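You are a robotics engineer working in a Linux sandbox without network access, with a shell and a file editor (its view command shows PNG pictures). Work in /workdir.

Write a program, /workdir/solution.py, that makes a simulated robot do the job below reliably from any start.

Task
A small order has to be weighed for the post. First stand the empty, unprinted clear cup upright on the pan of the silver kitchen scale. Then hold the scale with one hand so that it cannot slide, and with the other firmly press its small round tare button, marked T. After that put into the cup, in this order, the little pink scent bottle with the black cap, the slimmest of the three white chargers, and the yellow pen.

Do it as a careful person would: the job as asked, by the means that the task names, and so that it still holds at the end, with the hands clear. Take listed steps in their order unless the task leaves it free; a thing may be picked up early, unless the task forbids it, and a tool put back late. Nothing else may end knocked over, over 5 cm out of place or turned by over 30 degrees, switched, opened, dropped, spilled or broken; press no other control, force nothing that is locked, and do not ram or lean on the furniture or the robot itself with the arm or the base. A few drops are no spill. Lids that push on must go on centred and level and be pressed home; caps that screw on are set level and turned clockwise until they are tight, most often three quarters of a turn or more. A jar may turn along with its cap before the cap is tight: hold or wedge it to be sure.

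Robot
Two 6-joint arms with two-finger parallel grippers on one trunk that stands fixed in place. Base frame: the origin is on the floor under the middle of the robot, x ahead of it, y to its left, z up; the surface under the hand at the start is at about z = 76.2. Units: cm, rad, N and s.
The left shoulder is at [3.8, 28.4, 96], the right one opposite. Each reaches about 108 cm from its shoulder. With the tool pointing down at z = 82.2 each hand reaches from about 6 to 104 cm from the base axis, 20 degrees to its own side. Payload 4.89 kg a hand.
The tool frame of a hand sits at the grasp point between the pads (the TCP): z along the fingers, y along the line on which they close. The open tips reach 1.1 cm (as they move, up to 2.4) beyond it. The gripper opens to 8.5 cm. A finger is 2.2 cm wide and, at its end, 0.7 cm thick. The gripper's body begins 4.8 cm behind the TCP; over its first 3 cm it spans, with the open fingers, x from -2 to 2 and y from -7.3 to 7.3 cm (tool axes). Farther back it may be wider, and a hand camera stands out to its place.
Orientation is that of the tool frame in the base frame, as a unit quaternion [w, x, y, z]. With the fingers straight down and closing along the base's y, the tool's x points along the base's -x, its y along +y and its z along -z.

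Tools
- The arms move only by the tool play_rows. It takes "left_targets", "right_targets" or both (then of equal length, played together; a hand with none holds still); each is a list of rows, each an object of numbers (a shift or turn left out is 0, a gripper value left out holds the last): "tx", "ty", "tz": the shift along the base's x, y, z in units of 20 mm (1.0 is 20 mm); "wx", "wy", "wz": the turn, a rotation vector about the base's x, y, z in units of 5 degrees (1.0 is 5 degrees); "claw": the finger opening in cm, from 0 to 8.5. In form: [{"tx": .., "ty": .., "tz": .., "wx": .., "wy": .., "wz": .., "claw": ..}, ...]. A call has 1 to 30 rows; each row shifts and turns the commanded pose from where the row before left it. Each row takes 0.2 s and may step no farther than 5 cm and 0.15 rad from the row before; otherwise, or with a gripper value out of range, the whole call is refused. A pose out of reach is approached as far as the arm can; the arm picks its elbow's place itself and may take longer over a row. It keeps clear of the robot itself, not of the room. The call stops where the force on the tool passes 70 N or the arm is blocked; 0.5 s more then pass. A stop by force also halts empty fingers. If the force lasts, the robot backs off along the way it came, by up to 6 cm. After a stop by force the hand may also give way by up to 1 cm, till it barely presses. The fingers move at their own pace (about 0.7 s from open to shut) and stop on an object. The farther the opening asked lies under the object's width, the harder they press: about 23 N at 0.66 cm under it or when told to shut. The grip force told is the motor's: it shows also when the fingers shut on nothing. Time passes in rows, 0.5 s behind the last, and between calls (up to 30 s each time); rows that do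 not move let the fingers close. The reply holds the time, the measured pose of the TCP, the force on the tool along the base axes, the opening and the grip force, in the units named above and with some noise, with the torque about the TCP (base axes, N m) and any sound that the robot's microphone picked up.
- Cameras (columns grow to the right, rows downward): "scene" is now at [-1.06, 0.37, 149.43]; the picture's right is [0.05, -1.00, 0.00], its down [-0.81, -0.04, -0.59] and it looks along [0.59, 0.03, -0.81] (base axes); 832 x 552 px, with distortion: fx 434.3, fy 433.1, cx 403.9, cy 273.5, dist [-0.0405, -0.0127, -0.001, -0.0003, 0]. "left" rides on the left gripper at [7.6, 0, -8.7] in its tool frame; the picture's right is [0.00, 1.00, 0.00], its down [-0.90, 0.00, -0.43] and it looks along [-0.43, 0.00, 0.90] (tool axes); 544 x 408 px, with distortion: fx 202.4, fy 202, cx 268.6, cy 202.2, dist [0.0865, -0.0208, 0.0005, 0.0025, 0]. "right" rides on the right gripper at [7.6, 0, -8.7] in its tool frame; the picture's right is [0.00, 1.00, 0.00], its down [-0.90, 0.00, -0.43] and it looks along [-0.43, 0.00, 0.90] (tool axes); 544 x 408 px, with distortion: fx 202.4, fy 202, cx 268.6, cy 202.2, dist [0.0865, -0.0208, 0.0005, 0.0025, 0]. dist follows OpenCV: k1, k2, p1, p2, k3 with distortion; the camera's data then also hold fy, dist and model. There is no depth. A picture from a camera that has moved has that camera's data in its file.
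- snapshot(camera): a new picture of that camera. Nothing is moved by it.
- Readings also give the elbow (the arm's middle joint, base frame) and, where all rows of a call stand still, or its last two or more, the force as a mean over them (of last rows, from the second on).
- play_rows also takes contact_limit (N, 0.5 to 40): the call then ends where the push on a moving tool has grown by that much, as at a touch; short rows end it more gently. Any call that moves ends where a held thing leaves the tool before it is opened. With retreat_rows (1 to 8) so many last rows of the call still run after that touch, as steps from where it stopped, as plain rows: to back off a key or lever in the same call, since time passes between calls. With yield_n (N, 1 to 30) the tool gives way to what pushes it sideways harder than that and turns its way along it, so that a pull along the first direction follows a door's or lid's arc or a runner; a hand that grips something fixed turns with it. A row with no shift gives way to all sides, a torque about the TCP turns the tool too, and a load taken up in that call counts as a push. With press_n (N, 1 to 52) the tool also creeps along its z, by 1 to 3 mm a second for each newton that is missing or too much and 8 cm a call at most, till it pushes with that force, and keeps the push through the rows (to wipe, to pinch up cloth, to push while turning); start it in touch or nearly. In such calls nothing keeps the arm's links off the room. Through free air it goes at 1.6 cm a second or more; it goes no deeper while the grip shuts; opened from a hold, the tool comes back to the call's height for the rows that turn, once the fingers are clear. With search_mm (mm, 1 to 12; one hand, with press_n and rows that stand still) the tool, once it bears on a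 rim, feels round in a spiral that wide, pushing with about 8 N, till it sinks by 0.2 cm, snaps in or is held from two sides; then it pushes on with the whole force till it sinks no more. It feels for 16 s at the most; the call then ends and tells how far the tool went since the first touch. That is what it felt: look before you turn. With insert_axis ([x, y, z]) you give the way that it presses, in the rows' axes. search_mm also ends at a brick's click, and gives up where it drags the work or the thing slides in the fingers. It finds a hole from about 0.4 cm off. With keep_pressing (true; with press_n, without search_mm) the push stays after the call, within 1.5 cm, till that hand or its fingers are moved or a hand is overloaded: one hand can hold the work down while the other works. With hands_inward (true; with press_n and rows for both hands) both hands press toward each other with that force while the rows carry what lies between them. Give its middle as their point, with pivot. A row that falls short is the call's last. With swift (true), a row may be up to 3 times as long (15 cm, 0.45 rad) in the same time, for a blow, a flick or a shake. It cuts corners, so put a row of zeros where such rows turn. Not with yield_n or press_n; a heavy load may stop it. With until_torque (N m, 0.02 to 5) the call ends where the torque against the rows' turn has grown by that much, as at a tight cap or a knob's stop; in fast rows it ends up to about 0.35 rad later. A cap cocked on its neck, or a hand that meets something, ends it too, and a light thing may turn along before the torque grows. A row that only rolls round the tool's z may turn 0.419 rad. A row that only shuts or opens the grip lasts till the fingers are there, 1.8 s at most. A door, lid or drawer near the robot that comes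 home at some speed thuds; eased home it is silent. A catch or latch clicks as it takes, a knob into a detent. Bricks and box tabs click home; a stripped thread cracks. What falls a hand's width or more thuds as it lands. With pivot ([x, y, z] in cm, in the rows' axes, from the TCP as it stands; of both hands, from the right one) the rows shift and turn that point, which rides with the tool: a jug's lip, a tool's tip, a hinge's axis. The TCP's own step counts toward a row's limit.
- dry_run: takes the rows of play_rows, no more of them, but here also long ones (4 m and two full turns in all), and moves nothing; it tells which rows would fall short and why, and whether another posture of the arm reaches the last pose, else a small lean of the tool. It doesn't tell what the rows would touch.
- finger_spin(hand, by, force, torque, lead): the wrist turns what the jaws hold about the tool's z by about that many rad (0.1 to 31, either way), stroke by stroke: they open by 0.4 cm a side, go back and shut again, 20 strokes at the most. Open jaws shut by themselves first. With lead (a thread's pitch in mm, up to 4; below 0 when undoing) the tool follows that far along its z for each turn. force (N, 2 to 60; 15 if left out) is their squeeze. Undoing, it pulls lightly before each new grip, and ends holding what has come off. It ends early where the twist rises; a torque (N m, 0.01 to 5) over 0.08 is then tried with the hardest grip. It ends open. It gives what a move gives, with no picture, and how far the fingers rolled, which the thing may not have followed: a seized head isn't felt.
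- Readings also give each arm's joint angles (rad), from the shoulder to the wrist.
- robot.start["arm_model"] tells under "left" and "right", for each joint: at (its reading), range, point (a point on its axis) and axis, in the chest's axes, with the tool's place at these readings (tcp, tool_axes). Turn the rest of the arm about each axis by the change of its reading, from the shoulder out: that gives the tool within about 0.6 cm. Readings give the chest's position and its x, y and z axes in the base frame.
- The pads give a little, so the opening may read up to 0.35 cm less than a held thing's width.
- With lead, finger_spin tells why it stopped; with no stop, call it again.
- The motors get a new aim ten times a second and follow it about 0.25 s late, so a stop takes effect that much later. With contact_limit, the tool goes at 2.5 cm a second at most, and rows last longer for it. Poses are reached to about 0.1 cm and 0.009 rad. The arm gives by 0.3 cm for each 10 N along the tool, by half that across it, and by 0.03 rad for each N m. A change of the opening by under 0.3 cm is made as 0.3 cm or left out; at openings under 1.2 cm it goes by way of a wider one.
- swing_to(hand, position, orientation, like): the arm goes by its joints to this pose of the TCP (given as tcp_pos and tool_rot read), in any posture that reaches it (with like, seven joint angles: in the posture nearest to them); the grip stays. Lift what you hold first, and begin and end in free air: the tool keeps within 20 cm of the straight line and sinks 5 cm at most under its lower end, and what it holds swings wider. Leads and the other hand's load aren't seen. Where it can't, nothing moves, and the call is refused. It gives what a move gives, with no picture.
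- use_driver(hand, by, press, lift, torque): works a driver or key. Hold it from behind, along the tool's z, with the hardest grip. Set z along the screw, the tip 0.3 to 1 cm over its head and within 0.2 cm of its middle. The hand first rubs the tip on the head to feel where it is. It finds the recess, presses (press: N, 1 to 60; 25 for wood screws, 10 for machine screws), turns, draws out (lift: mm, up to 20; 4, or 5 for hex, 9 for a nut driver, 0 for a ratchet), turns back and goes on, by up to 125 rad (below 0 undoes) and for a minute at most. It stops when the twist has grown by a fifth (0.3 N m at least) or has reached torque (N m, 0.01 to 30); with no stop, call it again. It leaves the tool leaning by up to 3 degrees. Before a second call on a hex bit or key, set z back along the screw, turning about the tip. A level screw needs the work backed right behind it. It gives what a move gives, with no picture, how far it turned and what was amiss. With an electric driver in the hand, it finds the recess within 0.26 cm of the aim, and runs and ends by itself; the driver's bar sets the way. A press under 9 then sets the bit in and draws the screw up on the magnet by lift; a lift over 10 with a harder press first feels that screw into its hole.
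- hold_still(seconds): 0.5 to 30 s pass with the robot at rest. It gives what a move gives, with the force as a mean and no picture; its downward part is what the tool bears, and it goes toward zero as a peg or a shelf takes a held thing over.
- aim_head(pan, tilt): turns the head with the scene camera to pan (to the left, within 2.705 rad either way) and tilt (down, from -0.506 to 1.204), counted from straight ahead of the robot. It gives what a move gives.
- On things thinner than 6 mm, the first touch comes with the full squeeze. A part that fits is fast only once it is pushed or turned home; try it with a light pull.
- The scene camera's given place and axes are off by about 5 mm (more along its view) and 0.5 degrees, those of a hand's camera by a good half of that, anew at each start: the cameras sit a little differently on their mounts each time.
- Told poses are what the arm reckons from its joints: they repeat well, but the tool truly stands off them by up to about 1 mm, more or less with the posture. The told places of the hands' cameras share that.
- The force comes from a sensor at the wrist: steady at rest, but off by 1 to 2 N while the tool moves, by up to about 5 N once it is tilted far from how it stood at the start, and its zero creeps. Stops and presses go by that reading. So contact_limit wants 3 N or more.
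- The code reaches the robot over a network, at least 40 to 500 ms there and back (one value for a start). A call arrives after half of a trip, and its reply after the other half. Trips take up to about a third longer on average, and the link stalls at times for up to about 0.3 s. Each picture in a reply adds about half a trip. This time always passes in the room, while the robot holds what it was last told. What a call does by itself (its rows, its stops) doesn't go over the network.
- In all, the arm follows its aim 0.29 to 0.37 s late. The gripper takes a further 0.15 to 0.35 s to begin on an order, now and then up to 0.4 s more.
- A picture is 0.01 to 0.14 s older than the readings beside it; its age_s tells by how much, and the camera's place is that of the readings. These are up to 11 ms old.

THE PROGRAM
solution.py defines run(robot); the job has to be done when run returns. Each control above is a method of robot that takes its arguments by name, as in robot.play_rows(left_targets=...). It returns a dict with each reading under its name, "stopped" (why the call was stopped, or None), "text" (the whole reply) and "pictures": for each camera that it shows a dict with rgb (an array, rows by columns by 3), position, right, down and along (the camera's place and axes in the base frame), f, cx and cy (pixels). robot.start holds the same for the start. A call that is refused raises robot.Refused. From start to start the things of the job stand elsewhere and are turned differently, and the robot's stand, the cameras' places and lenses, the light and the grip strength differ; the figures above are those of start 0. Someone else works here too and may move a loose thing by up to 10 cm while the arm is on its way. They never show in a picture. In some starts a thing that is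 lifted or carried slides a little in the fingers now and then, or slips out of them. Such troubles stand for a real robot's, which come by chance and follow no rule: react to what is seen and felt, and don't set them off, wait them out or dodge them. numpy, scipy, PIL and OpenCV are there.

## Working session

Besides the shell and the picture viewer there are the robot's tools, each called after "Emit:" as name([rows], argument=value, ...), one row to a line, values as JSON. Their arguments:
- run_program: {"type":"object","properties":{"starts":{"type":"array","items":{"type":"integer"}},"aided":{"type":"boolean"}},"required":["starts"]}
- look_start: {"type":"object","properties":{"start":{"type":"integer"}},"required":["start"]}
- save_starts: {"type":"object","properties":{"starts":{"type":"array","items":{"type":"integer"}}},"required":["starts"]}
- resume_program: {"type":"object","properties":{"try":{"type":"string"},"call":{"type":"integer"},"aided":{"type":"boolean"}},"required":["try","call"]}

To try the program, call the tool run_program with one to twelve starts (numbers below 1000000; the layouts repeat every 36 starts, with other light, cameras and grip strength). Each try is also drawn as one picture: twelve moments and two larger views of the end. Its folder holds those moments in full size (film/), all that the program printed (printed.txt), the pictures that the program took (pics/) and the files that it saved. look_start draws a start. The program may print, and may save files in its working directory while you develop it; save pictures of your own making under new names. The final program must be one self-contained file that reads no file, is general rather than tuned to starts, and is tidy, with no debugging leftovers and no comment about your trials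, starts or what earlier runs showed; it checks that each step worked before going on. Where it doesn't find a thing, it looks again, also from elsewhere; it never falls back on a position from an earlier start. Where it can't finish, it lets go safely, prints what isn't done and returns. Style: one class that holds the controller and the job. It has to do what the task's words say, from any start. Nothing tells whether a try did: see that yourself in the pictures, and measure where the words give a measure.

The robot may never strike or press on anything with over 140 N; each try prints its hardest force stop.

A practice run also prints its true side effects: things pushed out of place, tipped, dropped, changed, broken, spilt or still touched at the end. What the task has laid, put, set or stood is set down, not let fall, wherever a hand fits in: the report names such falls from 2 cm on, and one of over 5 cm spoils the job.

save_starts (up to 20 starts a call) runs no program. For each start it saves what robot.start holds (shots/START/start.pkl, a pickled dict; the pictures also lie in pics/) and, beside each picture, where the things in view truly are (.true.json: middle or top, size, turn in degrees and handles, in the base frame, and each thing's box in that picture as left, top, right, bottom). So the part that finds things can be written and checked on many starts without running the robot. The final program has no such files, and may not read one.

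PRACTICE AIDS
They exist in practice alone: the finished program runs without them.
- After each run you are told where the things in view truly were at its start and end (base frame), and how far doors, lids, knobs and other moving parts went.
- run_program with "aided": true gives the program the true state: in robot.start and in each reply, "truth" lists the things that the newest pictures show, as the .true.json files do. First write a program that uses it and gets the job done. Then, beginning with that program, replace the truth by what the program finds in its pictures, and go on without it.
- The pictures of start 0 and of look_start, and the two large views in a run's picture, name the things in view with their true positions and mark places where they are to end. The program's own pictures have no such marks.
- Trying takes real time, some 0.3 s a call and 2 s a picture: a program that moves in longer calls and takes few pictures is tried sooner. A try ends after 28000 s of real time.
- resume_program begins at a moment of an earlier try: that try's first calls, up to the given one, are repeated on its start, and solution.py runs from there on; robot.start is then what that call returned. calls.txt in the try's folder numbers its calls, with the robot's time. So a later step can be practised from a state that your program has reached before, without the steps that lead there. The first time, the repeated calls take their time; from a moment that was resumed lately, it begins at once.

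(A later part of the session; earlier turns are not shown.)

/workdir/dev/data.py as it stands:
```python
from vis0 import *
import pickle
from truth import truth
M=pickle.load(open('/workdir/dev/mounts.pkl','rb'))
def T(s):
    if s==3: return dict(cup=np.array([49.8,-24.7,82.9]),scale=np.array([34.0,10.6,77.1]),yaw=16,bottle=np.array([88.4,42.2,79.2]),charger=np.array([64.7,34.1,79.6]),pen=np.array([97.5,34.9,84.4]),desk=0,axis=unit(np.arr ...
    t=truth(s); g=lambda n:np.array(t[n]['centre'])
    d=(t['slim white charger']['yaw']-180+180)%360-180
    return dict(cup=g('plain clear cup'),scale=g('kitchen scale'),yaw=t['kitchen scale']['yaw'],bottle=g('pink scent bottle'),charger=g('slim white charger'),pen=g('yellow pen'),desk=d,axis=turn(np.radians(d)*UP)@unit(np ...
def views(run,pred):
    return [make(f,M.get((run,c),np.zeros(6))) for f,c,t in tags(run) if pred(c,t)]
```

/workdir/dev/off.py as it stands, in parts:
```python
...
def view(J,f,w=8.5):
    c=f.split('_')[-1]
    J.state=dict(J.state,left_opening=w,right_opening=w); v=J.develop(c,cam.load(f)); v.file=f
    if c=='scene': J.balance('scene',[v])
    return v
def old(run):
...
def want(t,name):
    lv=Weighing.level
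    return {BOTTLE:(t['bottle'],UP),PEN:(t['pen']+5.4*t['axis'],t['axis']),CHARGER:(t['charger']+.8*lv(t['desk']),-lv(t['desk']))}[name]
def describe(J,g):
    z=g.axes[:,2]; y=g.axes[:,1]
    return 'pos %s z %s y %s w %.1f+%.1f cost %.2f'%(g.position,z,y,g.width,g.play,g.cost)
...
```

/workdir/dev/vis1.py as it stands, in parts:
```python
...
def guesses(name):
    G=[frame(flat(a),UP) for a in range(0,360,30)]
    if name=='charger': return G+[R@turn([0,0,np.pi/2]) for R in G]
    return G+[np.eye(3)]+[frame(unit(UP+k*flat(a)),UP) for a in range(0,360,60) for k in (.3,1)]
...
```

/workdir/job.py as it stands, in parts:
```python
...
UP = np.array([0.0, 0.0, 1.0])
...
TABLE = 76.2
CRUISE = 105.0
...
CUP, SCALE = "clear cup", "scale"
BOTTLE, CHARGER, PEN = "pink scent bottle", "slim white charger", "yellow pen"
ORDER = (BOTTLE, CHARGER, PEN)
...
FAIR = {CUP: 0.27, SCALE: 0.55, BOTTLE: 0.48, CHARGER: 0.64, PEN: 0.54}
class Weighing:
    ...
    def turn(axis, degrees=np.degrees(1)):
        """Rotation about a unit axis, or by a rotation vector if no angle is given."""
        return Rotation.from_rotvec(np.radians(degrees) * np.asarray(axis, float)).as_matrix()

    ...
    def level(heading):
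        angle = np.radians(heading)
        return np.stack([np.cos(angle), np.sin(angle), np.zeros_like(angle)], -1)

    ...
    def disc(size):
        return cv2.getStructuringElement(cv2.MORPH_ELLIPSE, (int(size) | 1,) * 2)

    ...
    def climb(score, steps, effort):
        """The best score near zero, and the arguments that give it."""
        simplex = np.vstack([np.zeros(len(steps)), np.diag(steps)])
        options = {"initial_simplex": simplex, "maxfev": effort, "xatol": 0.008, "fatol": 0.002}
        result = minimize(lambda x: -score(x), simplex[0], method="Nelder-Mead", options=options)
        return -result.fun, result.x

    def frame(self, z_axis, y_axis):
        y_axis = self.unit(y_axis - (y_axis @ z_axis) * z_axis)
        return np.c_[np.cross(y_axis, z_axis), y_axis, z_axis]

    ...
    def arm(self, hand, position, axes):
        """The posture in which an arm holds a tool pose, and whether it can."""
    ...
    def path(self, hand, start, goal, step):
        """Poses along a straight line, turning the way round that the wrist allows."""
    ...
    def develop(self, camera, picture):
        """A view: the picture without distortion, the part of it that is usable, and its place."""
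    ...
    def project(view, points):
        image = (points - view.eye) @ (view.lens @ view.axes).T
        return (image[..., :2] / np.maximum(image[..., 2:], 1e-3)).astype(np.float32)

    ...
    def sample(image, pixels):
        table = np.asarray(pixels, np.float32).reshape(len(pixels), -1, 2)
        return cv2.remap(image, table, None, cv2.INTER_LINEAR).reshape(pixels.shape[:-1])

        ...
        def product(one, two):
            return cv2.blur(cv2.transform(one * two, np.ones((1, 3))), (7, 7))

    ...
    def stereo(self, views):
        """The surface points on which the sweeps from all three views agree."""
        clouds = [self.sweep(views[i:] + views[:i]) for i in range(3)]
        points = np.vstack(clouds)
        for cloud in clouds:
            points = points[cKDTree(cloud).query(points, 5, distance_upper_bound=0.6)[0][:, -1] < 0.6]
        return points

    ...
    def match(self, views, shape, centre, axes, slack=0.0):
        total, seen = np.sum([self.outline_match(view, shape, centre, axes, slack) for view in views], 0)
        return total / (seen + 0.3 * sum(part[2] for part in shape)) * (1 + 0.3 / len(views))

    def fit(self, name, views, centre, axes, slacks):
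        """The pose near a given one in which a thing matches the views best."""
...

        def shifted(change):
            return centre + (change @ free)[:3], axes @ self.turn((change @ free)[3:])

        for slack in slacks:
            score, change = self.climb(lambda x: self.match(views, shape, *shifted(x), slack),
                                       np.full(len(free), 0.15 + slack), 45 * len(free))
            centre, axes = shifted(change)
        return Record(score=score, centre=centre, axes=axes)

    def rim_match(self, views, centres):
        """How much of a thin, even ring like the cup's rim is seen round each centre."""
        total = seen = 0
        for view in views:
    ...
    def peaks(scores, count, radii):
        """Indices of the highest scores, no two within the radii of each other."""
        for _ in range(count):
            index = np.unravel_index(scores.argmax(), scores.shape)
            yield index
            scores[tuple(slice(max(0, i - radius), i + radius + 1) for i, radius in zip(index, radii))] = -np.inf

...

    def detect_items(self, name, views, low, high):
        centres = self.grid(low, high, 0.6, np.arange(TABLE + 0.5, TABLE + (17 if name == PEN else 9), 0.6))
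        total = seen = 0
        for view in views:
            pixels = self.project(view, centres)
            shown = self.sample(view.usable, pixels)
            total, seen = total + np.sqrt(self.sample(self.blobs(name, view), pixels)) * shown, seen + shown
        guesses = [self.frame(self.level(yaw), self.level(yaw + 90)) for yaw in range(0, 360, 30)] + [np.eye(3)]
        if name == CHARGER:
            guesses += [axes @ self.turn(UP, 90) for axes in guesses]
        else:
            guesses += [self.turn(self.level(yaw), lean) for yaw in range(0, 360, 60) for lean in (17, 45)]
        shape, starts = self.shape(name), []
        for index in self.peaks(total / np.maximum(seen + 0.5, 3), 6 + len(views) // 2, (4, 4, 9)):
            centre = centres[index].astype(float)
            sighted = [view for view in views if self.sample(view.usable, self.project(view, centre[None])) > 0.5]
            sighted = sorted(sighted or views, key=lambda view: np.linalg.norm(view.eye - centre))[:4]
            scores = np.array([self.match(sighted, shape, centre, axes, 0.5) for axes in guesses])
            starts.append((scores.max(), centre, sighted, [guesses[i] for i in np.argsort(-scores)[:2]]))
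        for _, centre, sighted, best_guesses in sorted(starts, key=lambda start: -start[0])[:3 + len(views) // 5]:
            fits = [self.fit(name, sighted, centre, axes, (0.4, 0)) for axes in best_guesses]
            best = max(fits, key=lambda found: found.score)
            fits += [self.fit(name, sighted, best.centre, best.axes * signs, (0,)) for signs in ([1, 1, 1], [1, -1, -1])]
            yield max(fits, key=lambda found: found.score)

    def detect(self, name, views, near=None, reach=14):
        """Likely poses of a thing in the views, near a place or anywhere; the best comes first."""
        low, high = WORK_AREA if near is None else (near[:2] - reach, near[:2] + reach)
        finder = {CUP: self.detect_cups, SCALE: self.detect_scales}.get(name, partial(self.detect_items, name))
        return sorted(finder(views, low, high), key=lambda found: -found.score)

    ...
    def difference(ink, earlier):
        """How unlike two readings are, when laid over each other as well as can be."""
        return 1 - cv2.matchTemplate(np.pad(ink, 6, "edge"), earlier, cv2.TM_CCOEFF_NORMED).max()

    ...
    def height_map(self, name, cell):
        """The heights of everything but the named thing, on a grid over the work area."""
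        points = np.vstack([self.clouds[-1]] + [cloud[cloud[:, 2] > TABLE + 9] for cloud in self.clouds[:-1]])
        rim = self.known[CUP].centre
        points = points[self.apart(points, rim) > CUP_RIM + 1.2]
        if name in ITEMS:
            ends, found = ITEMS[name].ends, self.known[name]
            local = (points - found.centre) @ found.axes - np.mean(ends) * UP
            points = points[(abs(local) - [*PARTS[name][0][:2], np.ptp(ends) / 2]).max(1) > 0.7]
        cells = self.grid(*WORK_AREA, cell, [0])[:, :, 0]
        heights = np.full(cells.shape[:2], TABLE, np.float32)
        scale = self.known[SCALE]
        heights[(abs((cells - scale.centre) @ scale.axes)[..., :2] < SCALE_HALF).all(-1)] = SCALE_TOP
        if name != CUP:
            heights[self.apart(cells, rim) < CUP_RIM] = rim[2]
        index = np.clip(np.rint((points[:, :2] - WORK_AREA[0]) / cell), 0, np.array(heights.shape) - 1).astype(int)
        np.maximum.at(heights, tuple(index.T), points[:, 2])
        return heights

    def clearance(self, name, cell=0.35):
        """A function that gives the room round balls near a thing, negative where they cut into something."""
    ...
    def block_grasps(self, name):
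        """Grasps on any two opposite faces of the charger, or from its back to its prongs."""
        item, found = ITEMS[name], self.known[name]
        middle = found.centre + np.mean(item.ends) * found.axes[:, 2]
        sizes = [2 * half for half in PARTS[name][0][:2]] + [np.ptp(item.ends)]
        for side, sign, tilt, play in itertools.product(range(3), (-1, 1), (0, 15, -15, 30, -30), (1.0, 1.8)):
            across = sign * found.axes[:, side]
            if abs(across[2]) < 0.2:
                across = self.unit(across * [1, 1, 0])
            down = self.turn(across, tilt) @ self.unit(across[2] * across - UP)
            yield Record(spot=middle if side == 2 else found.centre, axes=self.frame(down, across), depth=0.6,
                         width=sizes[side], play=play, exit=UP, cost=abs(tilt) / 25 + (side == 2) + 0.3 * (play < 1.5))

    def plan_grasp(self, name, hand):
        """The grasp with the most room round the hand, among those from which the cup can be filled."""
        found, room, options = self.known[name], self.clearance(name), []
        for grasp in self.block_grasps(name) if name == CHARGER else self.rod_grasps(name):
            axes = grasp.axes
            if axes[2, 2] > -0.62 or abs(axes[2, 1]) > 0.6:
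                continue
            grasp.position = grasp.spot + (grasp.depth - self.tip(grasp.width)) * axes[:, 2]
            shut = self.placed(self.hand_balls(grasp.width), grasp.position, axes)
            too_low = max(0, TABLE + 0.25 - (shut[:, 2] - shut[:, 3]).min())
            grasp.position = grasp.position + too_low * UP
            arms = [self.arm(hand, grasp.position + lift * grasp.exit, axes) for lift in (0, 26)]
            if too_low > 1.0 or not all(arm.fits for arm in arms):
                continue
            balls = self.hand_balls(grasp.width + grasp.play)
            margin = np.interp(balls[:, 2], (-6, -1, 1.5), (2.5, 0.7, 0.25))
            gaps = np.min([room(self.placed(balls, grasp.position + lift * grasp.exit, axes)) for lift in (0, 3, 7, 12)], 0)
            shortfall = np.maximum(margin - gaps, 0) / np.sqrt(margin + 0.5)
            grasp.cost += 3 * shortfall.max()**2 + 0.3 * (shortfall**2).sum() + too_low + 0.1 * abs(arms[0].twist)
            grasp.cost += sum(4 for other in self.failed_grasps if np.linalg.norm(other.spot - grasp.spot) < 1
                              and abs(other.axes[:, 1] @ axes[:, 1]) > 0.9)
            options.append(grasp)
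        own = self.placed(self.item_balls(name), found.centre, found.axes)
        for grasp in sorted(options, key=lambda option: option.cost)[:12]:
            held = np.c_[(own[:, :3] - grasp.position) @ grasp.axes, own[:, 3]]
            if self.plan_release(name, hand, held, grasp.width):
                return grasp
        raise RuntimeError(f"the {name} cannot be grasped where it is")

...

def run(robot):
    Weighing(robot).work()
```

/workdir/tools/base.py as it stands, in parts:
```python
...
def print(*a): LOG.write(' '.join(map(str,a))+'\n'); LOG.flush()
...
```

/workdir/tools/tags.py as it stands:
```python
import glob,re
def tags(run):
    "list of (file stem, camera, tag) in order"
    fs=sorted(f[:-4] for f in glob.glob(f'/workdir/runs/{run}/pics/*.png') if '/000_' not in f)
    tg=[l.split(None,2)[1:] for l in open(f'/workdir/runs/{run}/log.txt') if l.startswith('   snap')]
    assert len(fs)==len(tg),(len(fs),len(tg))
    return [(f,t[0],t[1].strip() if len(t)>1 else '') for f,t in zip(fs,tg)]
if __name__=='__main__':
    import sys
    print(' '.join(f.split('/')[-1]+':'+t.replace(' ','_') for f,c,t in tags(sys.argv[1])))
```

View /workdir/view/a.png

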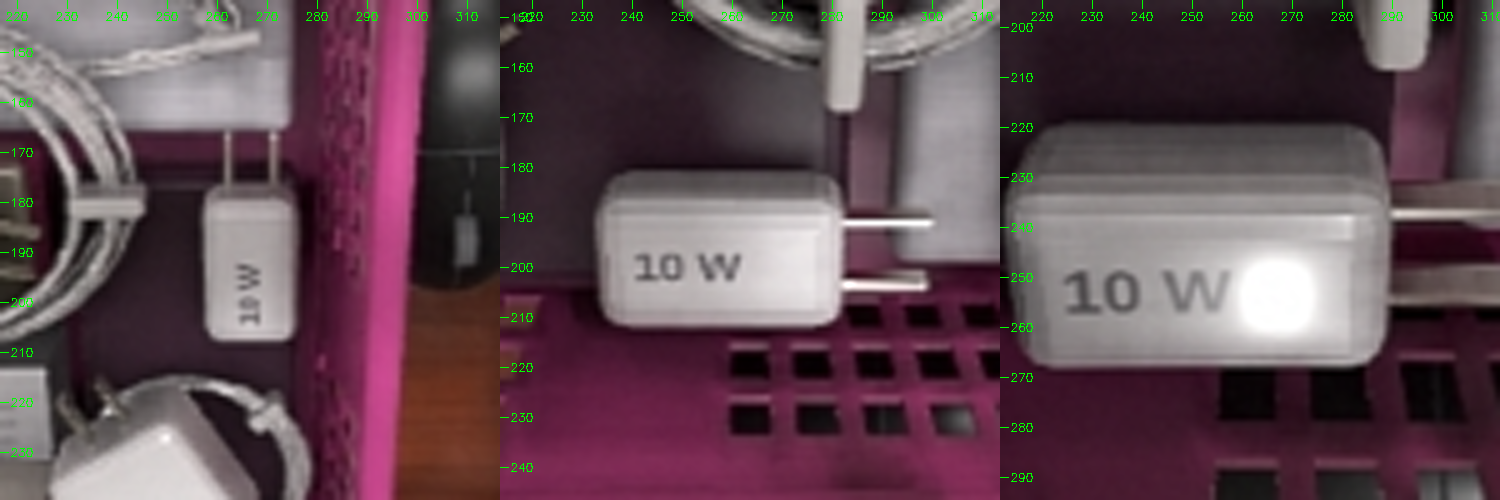

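```bash
cd /workdir; python - <<'E'
s=open('job.py').read()
def rep(a,b):
    global s
    assert s.count(a)==1,(s.count(a),a); s=s.replace(a,b)
rep('''        def shifted(change):
            return centre + (change @ free)[:3], axes @ self.turn((change @ free)[3:])

        for slack in slacks:
            score, change = self.climb(lambda x: self.match(views, shape, *shifted(x), slack),
                                       np.full(len(free), 0.15 + slack), 45 * len(free))
            centre, axes = shifted(change)
''','''        def shifted(change):
            return centre + (change @ free)[:3], axes @ self.turn((change @ free)[3:])

        def merit(change):
            pose = shifted(change)
            tilt = np.arccos(min(1, abs(pose[1][2]).max())) if name == CHARGER else 0
            return self.match(views, shape, *pose, slack) - 0.12 * min(tilt, 0.4)

        for slack in slacks:
            score, change = self.climb(merit, np.full(len(free), 0.15 + slack), 45 * len(free))
            centre, axes = shifted(change)
''')
a=s.index('        guesses = [self.frame(self.level(yaw), self.level(yaw + 90))'); b=s.index('    def detect(self, name, views, near')
s=s[:a]+'''        starts = []
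        for index in self.peaks(total / np.maximum(seen + 0.5, 3), 6 + len(views) // 2, (4, 4, 12)):
            centre = centres[index].astype(float)
            sighted = [view for view in views if self.sample(view.usable, self.project(view, centre[None])) > 0.5]
            sighted = sorted(sighted or views, key=lambda view: np.linalg.norm(view.eye - centre))[:4]
            starts.append((*self.guesses(name, sighted, centre, 0.5)[0], centre, sighted))
        for _, axes, centre, sighted in sorted(starts, key=lambda start: -start[0])[:3 + len(views) // 5]:
            fits = [self.fit(name, sighted, centre, axes, (0.4, 0))]
            if fits[0].score > 0.6 * FAIR[name]:
                fits += [self.fit(name, sighted, fits[0].centre, axes, (0.2, 0))
                         for _, axes in self.guesses(name, sighted, fits[0].centre, 0.2)[:3]]
            yield max(fits, key=lambda found: found.score)

'''+s[b:]
rep('''    def detect_items(self, name, views, low, high):
''','''    def guesses(self, name, views, centre, slack):
        """Ways in which an item may lie or stand at a place, with their scores; the best comes first."""
        turns = [self.frame(self.level(yaw), self.level(yaw + 90)) for yaw in range(0, 360, 20)]
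        if name == CHARGER:
            turns += [axes @ self.turn(UP, 90) for axes in turns] + [self.turn(UP, yaw) for yaw in range(0, 180, 30)]
        else:
            turns += [self.turn(self.level(yaw), lean) for yaw in range(0, 360, 60) for lean in (17, 50)] + [np.eye(3)]
        shape = self.shape(name)
        return sorted(((self.match(views, shape, centre, axes, slack), axes) for axes in turns), key=lambda g: -g[0])

    def detect_items(self, name, views, low, high):
''')
rep('''        for side, sign, tilt, play in itertools.product(range(3), (-1, 1), (0, 15, -15, 30, -30), (1.0, 1.8)):''',
'''        for side, sign, tilt in itertools.product(range(3), (-1, 1), (0, 15, -15, 30, -30)):''')
rep('''width=sizes[side], play=play, exit=UP, cost=abs(tilt) / 25 + (side == 2) + 0.3 * (play < 1.5))''',
'''width=sizes[side], play=1.1, exit=UP, cost=abs(tilt) / 15 + (side == 2))''')
rep('''            arms = [self.arm(hand, grasp.position + lift * grasp.exit, axes) for lift in (0, 26)]
''','''            clear = np.r_[(grasp.position + 13 * grasp.exit)[:2], CRUISE + 3.5]
            arms = [self.arm(hand, position, axes) for position in (grasp.position, clear)]
''')
rep('''        np.maximum.at(heights, tuple(index.T), points[:, 2])
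        return heights
''','''        np.maximum.at(heights, tuple(index.T), points[:, 2])
        # Of tall things the cameras see only a part, so these are taken to be wider.
        return np.maximum(heights, cv2.dilate(heights * (heights > TABLE + 19), self.disc(3 / cell)))
''')
open('job.py','w').write(s)
E
cat > /tmp/a.py <<'E'
import sys; sys.path.insert(0,'/workdir/dev')
from off import *
from multiprocessing import Pool
def one(run):
    cv2.setNumThreads(1)
    J=old(run); out=[]
    for name in ORDER:
        t0=time.time(); V=J.get(name)[:3]; c0,ax=want(J.t,name)
        F=J.detect(name,V,c0); t1=time.time()
        s=' | '.join('%.2f %s %d'%(f.score,f.centre-c0,np.degrees(np.arccos(f.axes[:,2]@ax))) for f in F)
        J.known[name]=F[0]; J.clouds.append(J.stereo(V)); t2=time.time()
        try:
            g=J.plan_grasp(name,'left'); t3=time.time()
            out.append(f'{run[9:]} {name[-6:]} {s}\n    {describe(J,g)} t {t1-t0:.1f} {t2-t1:.1f} {t3-t2:.1f}')
        except RuntimeError as e: out.append(f'{run[9:]} {name} {s} {e}')
    return '\n'.join(out)
with Pool(2) as p: print('\n'.join(p.map(one,RUNS)))
E
OMP_NUM_THREADS=1 python /tmp/a.py
```

```text
0 bottle 0.84 [ 0.22 -0.09  0.02] 1 | 0.84 [ 0.23 -0.08  0.01] 1 | 0.84 [ 0.23 -0.08  0.01] 1
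    pos [83.44 38.04 84.54] z [ 0.06 -0.57 -0.82] y [1.   0.06 0.02] w 2.5+1.9 cost 0.53 t 2.1 3.1 0.6
0 harger 0.85 [0.03 0.05 0.22] 0 | 0.61 [ 7.39 -3.47  2.29] 149 | 0.61 [-1.   -9.38  1.43] 97
    pos [59.73 29.16 81.11] z [ 0.  0. -1.] y [-1.  0.  0.] w 6.0+1.1 cost 2.58 t 3.1 2.5 0.4
0 ow pen 0.79 [-0.02  0.08  0.03] 1 | 0.79 [-0.01  0.08  0.03] 1 | 0.79 [-0.02  0.08  0.04] 1
    pos [92.48 28.19 91.01] z [ 0.37  0.46 -0.81] y [-0.5   0.83  0.24] w 1.1+1.9 cost 0.39 t 2.1 2.8 0.6
1 bottle 0.84 [ 0.21 -0.07 -0.32] 1 | 0.84 [ 0.19 -0.06 -0.29] 1 | 0.84 [ 0.16 -0.04 -0.24] 1
    pos [83.38 37.98 84.21] z [ 0.11 -0.56 -0.82] y [0.99 0.17 0.02] w 2.5+1.9 cost 0.78 t 2.5 2.7 0.6
1 harger 0.81 [-0.11  0.01  0.19] 0 | 0.69 [ 0.78  0.01 -0.43] 89 | 0.59 [-1.25 -9.38  1.36] 98
    pos [59.59 29.11 81.09] z [ 0.  0. -1.] y [-1. -0.  0.] w 6.0+1.1 cost 2.84 t 3.1 2.4 0.4
1 ow pen 0.76 [-0.11  0.    0.03] 2 | 0.76 [-0.14 -0.    0.06] 2 | 0.76 [-0.07  0.02 -0.02] 2
    pos [92.41 28.1  91.  ] z [ 0.36  0.47 -0.81] y [-0.5   0.83  0.26] w 1.1+1.9 cost 0.39 t 2.3 2.6 0.5
2 bottle 0.85 [ 0.39 -0.14 -0.37] 1 | 0.85 [ 0.44 -0.16 -0.47] 1 | 0.85 [ 0.44 -0.16 -0.46] 0
    pos [83.73 32.91 84.16] z [ 0.   -0.56 -0.83] y [ 1.   -0.02  0.01] w 2.5+1.9 cost 0.54 t 2.2 3.3 0.6
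2 harger 0.83 [ 0.04 -0.1   0.05] 0 | 0.61 [-1.14 -9.52  1.24] 98 | 0.59 [ 7.21 -3.64  2.32] 149
    pos [59.75 24.34 80.9 ] z [-0.   -0.26 -0.97] y [-1.    0.01 -0.  ] w 6.0+1.1 cost 4.14 t 3.1 2.5 0.5
2 ow pen 0.78 [-0.12 -0.14  0.06] 2 | 0.78 [-0.1  -0.14  0.03] 2 | 0.78 [-0.14 -0.15  0.11] 1
    pos [92.3  23.15 91.09] z [ 0.42  0.35 -0.84] y [-0.28  0.93  0.25] w 1.1+1.9 cost 0.37 t 1.9 2.5 0.4
3 bottle 0.86 [ 0.22 -0.28 -0.3 ] 1 | 0.86 [ 0.16 -0.25 -0.21] 1 | 0.86 [ 0.16 -0.25 -0.2 ] 1
    pos [88.29 42.81 84.22] z [ 0.14 -0.56 -0.82] y [0.98 0.22 0.02] w 2.5+1.9 cost 0.55 t 2.0 2.7 0.6
3 harger 0.85 [ 0.03 -0.18 -0.25] 0 | 0.61 [-1.05 -9.71  0.87] 97 | 0.50 [ 4.86 -2.14  4.87] 149
    pos [64.73 34.25 80.61] z [ 0.   -0.26 -0.97] y [-1. -0.  0.] w 6.0+1.1 cost 4.17 t 2.8 2.5 0.4
3 ow pen 0.78 [ 0.12 -0.12 -0.37] 2 | 0.78 [ 0.07 -0.14 -0.31] 1 | 0.77 [ 0.07 -0.13 -0.32] 2
    pos [97.33 32.85 90.33] z [ 0.54  0.54 -0.64] y [-0.53  0.81  0.25] w 1.1+1.9 cost 2.61 t 2.0 2.5 0.4
4 bottle 0.82 [ 0.26 -0.2  -0.16] 1 | 0.82 [ 0.26 -0.21 -0.18] 1 | 0.82 [ 0.27 -0.22 -0.19] 1
    pos [88.39 32.84 84.36] z [ 0.1  -0.56 -0.82] y [0.99 0.14 0.03] w 2.5+1.9 cost 0.57 t 2.0 2.7 0.5
4 harger 0.84 [ 0.04 -0.09 -0.02] 0 | 0.84 [-0.   -0.09  0.09] 0 | 0.60 [ 7.23 -3.61  2.29] 149
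    pos [64.74 24.35 80.83] z [-0.   -0.26 -0.97] y [-1.    0.01  0.  ] w 6.0+1.1 cost 5.12 t 2.9 2.5 0.4
4 ow pen 0.80 [ 0.02  0.   -0.1 ] 0 | 0.80 [-0.   -0.01 -0.05] 0 | 0.80 [ 0.04  0.01 -0.12] 0
    pos [97.12 23.12 90.6 ] z [ 0.62  0.46 -0.64] y [-0.41  0.88  0.24] w 1.1+1.9 cost 1.56 t 1.9 2.5 0.4
6 bottle 0.86 [ 0.25 -0.09 -0.3 ] 0 | 0.86 [ 0.16 -0.05 -0.14] 0 | 0.86 [ 0.16 -0.06 -0.12] 0
    pos [83.58 37.98 84.23] z [ 0.01 -0.56 -0.83] y [1.   0.01 0.01] w 2.5+1.9 cost 0.53 t 2.1 2.9 0.5
6 harger 0.85 [ 0.06 -0.02 -0.19] 0 | 0.85 [ 0.07 -0.02 -0.21] 1 | 0.62 [-1.05 -9.59  0.95] 97
    pos [59.76 29.08 80.71] z [ 0.  0. -1.] y [-1.    0.01  0.  ] w 6.0+1.1 cost 3.56 t 2.9 2.3 0.4
6 ow pen 0.40 [1.35 0.28 1.8 ] 123 | 0.34 [ 1.63  0.75 -0.88] 36 | 0.31 [ 13.49   5.67 -12.03] 45
    pos [85.   27.9  99.41] z [ 0.76  0.1  -0.64] y [0.   0.99 0.16] w 1.1+1.9 cost 0.51 t 1.6 2.2 0.5
8 bottle 0.85 [ 0.06 -0.02  0.05] 1 | 0.85 [ 0.11 -0.05 -0.02] 1 | 0.85 [0.03 0.   0.11] 1
    pos [83.41 38.08 84.58] z [-0.01 -0.57 -0.82] y [ 1.   -0.04  0.02] w 2.5+1.9 cost 0.58 t 1.7 2.5 0.5
8 harger 0.85 [-0.01 -0.   -0.05] 0 | 0.85 [-0.01 -0.01 -0.04] 0 | 0.63 [-1.16 -9.41  1.33] 97
    pos [59.69 29.1  80.85] z [ 0.  0. -1.] y [-1.    0.01  0.  ] w 6.0+1.1 cost 3.84 t 2.7 2.4 0.4
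8 ow pen 0.79 [-0.06  0.03 -0.05] 1 | 0.79 [-0.04  0.04 -0.08] 2 | 0.79 [-0.05  0.04 -0.07] 1
    pos [92.43 28.16 90.93] z [ 0.38  0.45 -0.81] y [-0.48  0.84  0.25] w 1.1+1.9 cost 0.39 t 2.1 2.5 0.4
17 bottle 0.87 [ 0.07 -0.04 -0.06] 1 | 0.87 [ 0.05 -0.06 -0.02] 1 | 0.87 [-0.02 -0.08  0.1 ] 1
    pos [81.67 43.41 84.48] z [ 0.38 -0.41 -0.83] y [0.74 0.67 0.02] w 2.5+1.9 cost 0.50 t 2.1 2.5 0.5
17 harger 0.85 [ 0.09 -0.13  0.05] 0 | 0.61 [7.81 2.53 2.09] 149 | 0.56 [ 4.03 -7.49  3.9 ] 87
    pos [71.18 20.28 80.94] z [ 0.  0. -1.] y [0.71 0.7  0.  ] w 6.0+1.1 cost 3.22 t 3.0 2.3 0.4
17 ow pen 0.25 [-0.19 -0.24  0.14] 3 | 0.19 [  7.5   8.7 -12.4] 108 | 0.18 [  3.95   5.98 -12.16] 92
    pos [94.21 44.5  91.05] z [ 0.33 -0.54 -0.77] y [ 0.8   0.6  -0.08] w 1.1+1.9 cost 0.81 t 0.8 2.3 0.4
```

```bash
cd /workdir; cat > dev/logged.py <<'E'


# ======== practice only ========
import pickle, sys, traceback, time
LOG = open('log.txt', 'w')
def fmt(x):
    if isinstance(x, (np.ndarray, np.floating, float)): return str(np.round(np.asarray(x, float), 2).tolist()).replace(', ', ' ')
    return str(x)
def log(*a):
    LOG.write(' '.join(map(fmt, a)) + '\n'); LOG.flush()
TRUE = {'plain clear cup': CUP, 'kitchen scale': SCALE, BOTTLE: BOTTLE, CHARGER: CHARGER, PEN: PEN}
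class Logged(Weighing):
    def __init__(s, robot):
        super().__init__(robot); s.T = {}; s.snaps = []; s.note(robot.start); s.inks = []
    def note(s, o):
        for t in o.get('truth') or []:
            n = t['name']; c = np.array(t.get('centre', t.get('top')), float)
            if n == 'gum packet': continue
            if n in s.T and np.linalg.norm(c - s.T[n]['c']) > 0.3 and n != 'black scent cap':
                log('      TRUTH', n, s.T[n]['c'], '->', c, t.get('yaw'), t.get('tilt'))
            s.T[n] = dict(t, c=c)
    def stack(s):
        f = sys._getframe(2); out = []
        while f and f.f_code.co_name != 'accomplish':
            if f.f_code.co_name not in out: out.append(f.f_code.co_name)
            f = f.f_back
        return '/'.join(out[::-1])
    def look(s, camera):
        o = s.robot.snapshot(camera=camera); tag = s.stack(); log('   snap', camera, tag, len(s.snaps)); s.note(o)
        s.snaps.append(dict(camera=camera, tag=tag, w=s.state.get(camera + '_opening'), truth=dict(s.T), known={k: (v.centre, v.axes) for k, v in s.known.items()}))
        v = s.develop(camera, o['pictures'][camera]); v.n = len(s.snaps) - 1
        return v
    def calibrate(s, camera, views):
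        super().calibrate(camera, views); log('mount', camera, s.mount[camera] * [1, 1, 1, 57, 57, 57])
    def drive(s, hand, position, *a, **k):
        try: return super().drive(hand, position, *a, **k)
        finally:
            e = np.linalg.norm(s.pose(hand)[0] - position); st = s.state['stopped']
            log('go', hand[0], np.asarray(position, float), s.pose(hand)[1][:, 2], 'e%.2f' % e, 'F', np.array(s.state[hand + '_wrist_force']), 'w', s.state[hand + '_opening'], 't', s.state['time_s'], 'touch' if st and 'as much as' in st else st or '')
    def grip(s, hand, opening):
        w = super().grip(hand, opening); log('grip', hand, opening, w, s.state[hand + '_grip_force'], s.state[hand + '_wrist_force']); return w
    def detect(s, name, views, *a, **k):
        F = super().detect(name, views, *a, **k)
        log('DETECT', name, len(views), ' | '.join('%.2f %s %s' % (f.score, fmt(f.centre), fmt(f.axes[:, 0 if name == SCALE else 2]) if name != CUP else '') for f in F)); return F
    def track(s, name, view):
        m = super().track(name, view); log('TRACK', name, float(m), s.known[name].score, s.known[name].centre); return m
    def plan_grasp(s, name, hand):
        g = super().plan_grasp(name, hand); f = s.known[name]
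        log('GRASP', name, f.score, f.centre, f.axes[:, 2], '->', g.position, 'z', g.axes[:, 2], 'y', g.axes[:, 1], 'w', g.width, 'cost', g.cost); return g
    def plan_release(s, name, *a):
        r = super().plan_release(name, *a)
        if r: log('RELEASE', name, r.offset, 'z', r.axes[:, 2], 'spot', r.spot[:2], 'fall', r.fall)
        return r
    def match(s, views, shape, centre, axes, slack=0.0):
        m = super().match(views, shape, centre, axes, slack)
        if sys._getframe(1).f_code.co_name in ('pick', 'close_in'): log('HOVER', m, centre)
        return m
    def read_display(s, views):
        ink = super().read_display(views); cols = np.nonzero(ink.max(1) > 0.5 * ink.max())[0]; s.inks.append(ink)
        log('DISPLAY max', ink.max(), 'width', np.ptp(cols) / 20, 'diff', s.difference(ink, s.reading) if s.reading is not None and s.reading.ndim == 2 else ''); return ink
    def accomplish(s, title, step):
        def logged():
            log('STEP', title)
            try: step()
            except Exception as e:
                log('TROUBLE', repr(e)); raise
        return super().accomplish(title, logged)
    def work(s):
        try: super().work()
        except Exception: log(traceback.format_exc()); print(traceback.format_exc()[-500:])
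        finally:
            log('END t', s.state['time_s'], 'cpu', time.process_time())
            pickle.dump(dict(snaps=s.snaps, mount=s.mount, gain=s.gain, inks=s.inks), open('snaps.pkl', 'wb'))

def run(robot):
    Logged(robot).work()
E
cat > tools/build.py <<'E'
import sys
s=open('/workdir/job.py').read()
if sys.argv[1]=='dev': s=s[:s.index('\n\ndef run(robot):')]+open('/workdir/dev/logged.py').read()
open('/workdir/solution.py','w').write(s)
E
python tools/build.py dev; python -m pyflakes job.py 2>&1 | head
```

```text
python3.13: No module named pyflakes
```

Emit:
run_program(starts=[0,17], aided=true)

```text
start 0: the program ran to its end; ended at 560 s after 304 calls; force stops 0; side effects: none; picture: runs/012_start0/film.png
truly, at the start (base frame, cm): plain clear cup middle [41.7, -31.1, 82.9], turned 120.0 degrees; kitchen scale pan top [29.3, -12.1, 78.0], turned 171.0 degrees; kitchen scale middle [29.6, -10.3, 77.1], turned 171.0 degrees; kitchen scale tare button middle [25.6, -0.9, 78.1], slid to -0.0 (shut 0.0, open 0.2); pink scent bottle middle [83.4, 37.2, 79.2], turned -90.0 degrees; slim white charger middle [59.7, 29.1, 79.6], turned 180.0 degrees; yellow pen middle [92.5, 29.9, 84.4], turned -91.0 degrees; small white charger middle [59.3, 20.4, 80.5], turned 80.0 degrees; long coiled cable middle [58.5, 20.0, 80.0], turned -90.0 degrees; spray button middle [80.7, 32.0, 98.0], slid to -0.0 (shut 0.0, open 0.6); narrow coiled cable middle [53.7, 22.5, 78.4], turned 90.0 degrees; gum packet middle [52.6, -17.9, 76.9], turned -93.0 degrees; gum packet middle [55.5, -17.9, 76.9], turned -92.0 degrees; big white charger middle [66.5, 25.8, 81.2], turned -149.0 degrees; gum packet middle [58.4, -17.9, 76.9], turned -97.0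 degrees; flat white case middle [54.4, 22.8, 77.3], turned -90.0 degrees
truly, at the end (base frame, cm): plain clear cup middle [29.3, -11.8, 84.7], turned 118.0 degrees; kitchen scale pan top [29.3, -12.1, 78.0], turned 171.0 degrees; kitchen scale middle [29.6, -10.3, 77.1], turned 171.0 degrees; kitchen scale tare button middle [25.6, -0.9, 78.1], slid to -0.0 (shut 0.0, open 0.2); pink scent bottle middle [30.1, -13.7, 81.4], turned -83.0 degrees; slim white charger middle [29.2, -11.3, 79.4], turned 34.0 degrees; yellow pen middle [92.5, 29.9, 84.4], turned -91.0 degrees; flat empty bag middle [56.1, -44.0, 76.4]; calculator middle [57.0, -58.0, 77.2], turned -98.0 degrees; big mostly teal gum bag middle [65.1, 44.1, 82.5], turned -90.0 degrees; black mouse middle [57.2, 35.1, 78.0], turned -87.0 degrees; black scent cap middle [30.1, -13.7, 85.6], turned -83.0 degrees
truly, parts that move: kitchen scale tare button slides from 0 (shut) to 2 (open) mm: -0 at the start, -0 to -0 on the way, -0 at the end; spray button slides from 0 (shut) to 6 (open) mm: -0 at the start, -0 to -0 on the way, -0 at the end
Could not yet put the yellow pen into the cup: the yellow pen has moved.
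Could not yet put the yellow pen into the cup: the right hand did not get where it was sent.
Could not yet put the yellow pen into the cup: the yellow pen has moved.
Could not yet put the yellow pen into the cup: the fingers did not shut on the yellow pen.
Could not yet put the yellow pen into the cup: the right hand did not get where it was sent.
Could not yet put the yellow pen into the cup: the fingers did not shut on the yellow pen.
Not done: put the yellow pen into the cup.

start 17: the program ran to its end; ended at 196 s after 116 calls; force stops 0; side effects: none; picture: runs/012_start17/film.png
truly, at the start (base frame, cm): plain clear cup middle [96.5, -48.7, 82.9], turned 147.0 degrees; kitchen scale pan top [72.1, -19.4, 78.0], turned 141.0 degrees; kitchen scale middle [73.3, -18.0, 77.1], turned 141.0 degrees; kitchen scale tare button middle [74.4, -7.8, 78.1], slid to -0.0 (shut 0.0, open 0.2); pink scent bottle middle [82.2, 42.9, 79.2], turned -45.0 degrees; slim white charger middle [71.1, 20.4, 79.6], turned -135.0 degrees; yellow pen middle [93.8, 44.1, 84.4], turned -46.0 degrees; big mostly teal gum bag middle [64.3, 34.8, 82.5], turned -45.0 degrees; spray button middle [83.9, 37.3, 98.0], slid to -0.0 (shut 0.0, open 0.6); black mouse middle [65.1, 22.8, 78.0], turned -42.0 degrees; gum packet middle [52.1, 48.6, 82.3], turned -17.0 degrees; gum packet middle [55.3, 49.7, 82.5], turned -27.0 degrees; gum packet middle [52.5, 44.1, 78.3], turned -165.0 degrees; gum packet middle [53.5, 50.1, 82.0], turned -145.0 degrees; gum packet middle [58.3, 44.1, 78.3], turned -85.0 degrees; gum packet middle [53.9, 49.4, 81.2], turned -175.0 degrees
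truly, at the end (base frame, cm): plain clear cup middle [72.0, -19.5, 84.7], turned 150.0 degrees; kitchen scale pan top [72.1, -19.4, 78.0], turned 141.0 degrees; kitchen scale middle [73.3, -18.0, 77.1], turned 141.0 degrees; kitchen scale tare button middle [74.4, -7.8, 78.1], slid to -0.0 (shut 0.0, open 0.2); pink scent bottle middle [82.2, 42.9, 79.2], turned -45.0 degrees; slim white charger middle [71.1, 20.4, 79.6], turned -135.0 degrees; yellow pen middle [93.8, 44.1, 84.4], turned -46.0 degrees; new flat bag middle [27.7, 56.7, 80.0]; new flat bag middle [28.0, 56.3, 79.4]; gum packet middle [38.9, 60.1, 80.1], turned -146.0 degrees; gum packet middle [44.9, 53.8, 80.1], turned -133.0 degrees; gum packet middle [38.8, 59.1, 79.6], turned -115.0 degrees; gum packet middle [45.3, 56.2, 80.5], turned -127.0 degrees; new flat bag middle [27.5, 57.1, 79.1]; new flat bag middle [27.8, 56.3, 78.6]; gum packet middle [44.6, 56.7, 79.8], turned -122.0 degrees
truly, parts that move: kitchen scale tare button slides from 0 (shut) to 2 (open) mm: -0 at the start, -0 to -0 on the way, -0 at the end; spray button slides from 0 (shut) to 6 (open) mm: -0 at the start, -0 to -0 on the way, -0 at the end
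Could not yet tare the scale: the left hand did not get where it was sent.
Could not yet tare the scale: the hands cannot reach the scale together.
Could not yet tare the scale: the left hand did not get where it was sent.
Could not yet tare the scale: the hands cannot reach the scale together.
Could not yet tare the scale: the hands cannot reach the scale together.
Could not yet tare the scale: the hands cannot reach the scale together.
Not done: tare the scale; put the pink scent bottle into the cup; put the slim white charger into the cup; put the yellow pen into the cup.
```

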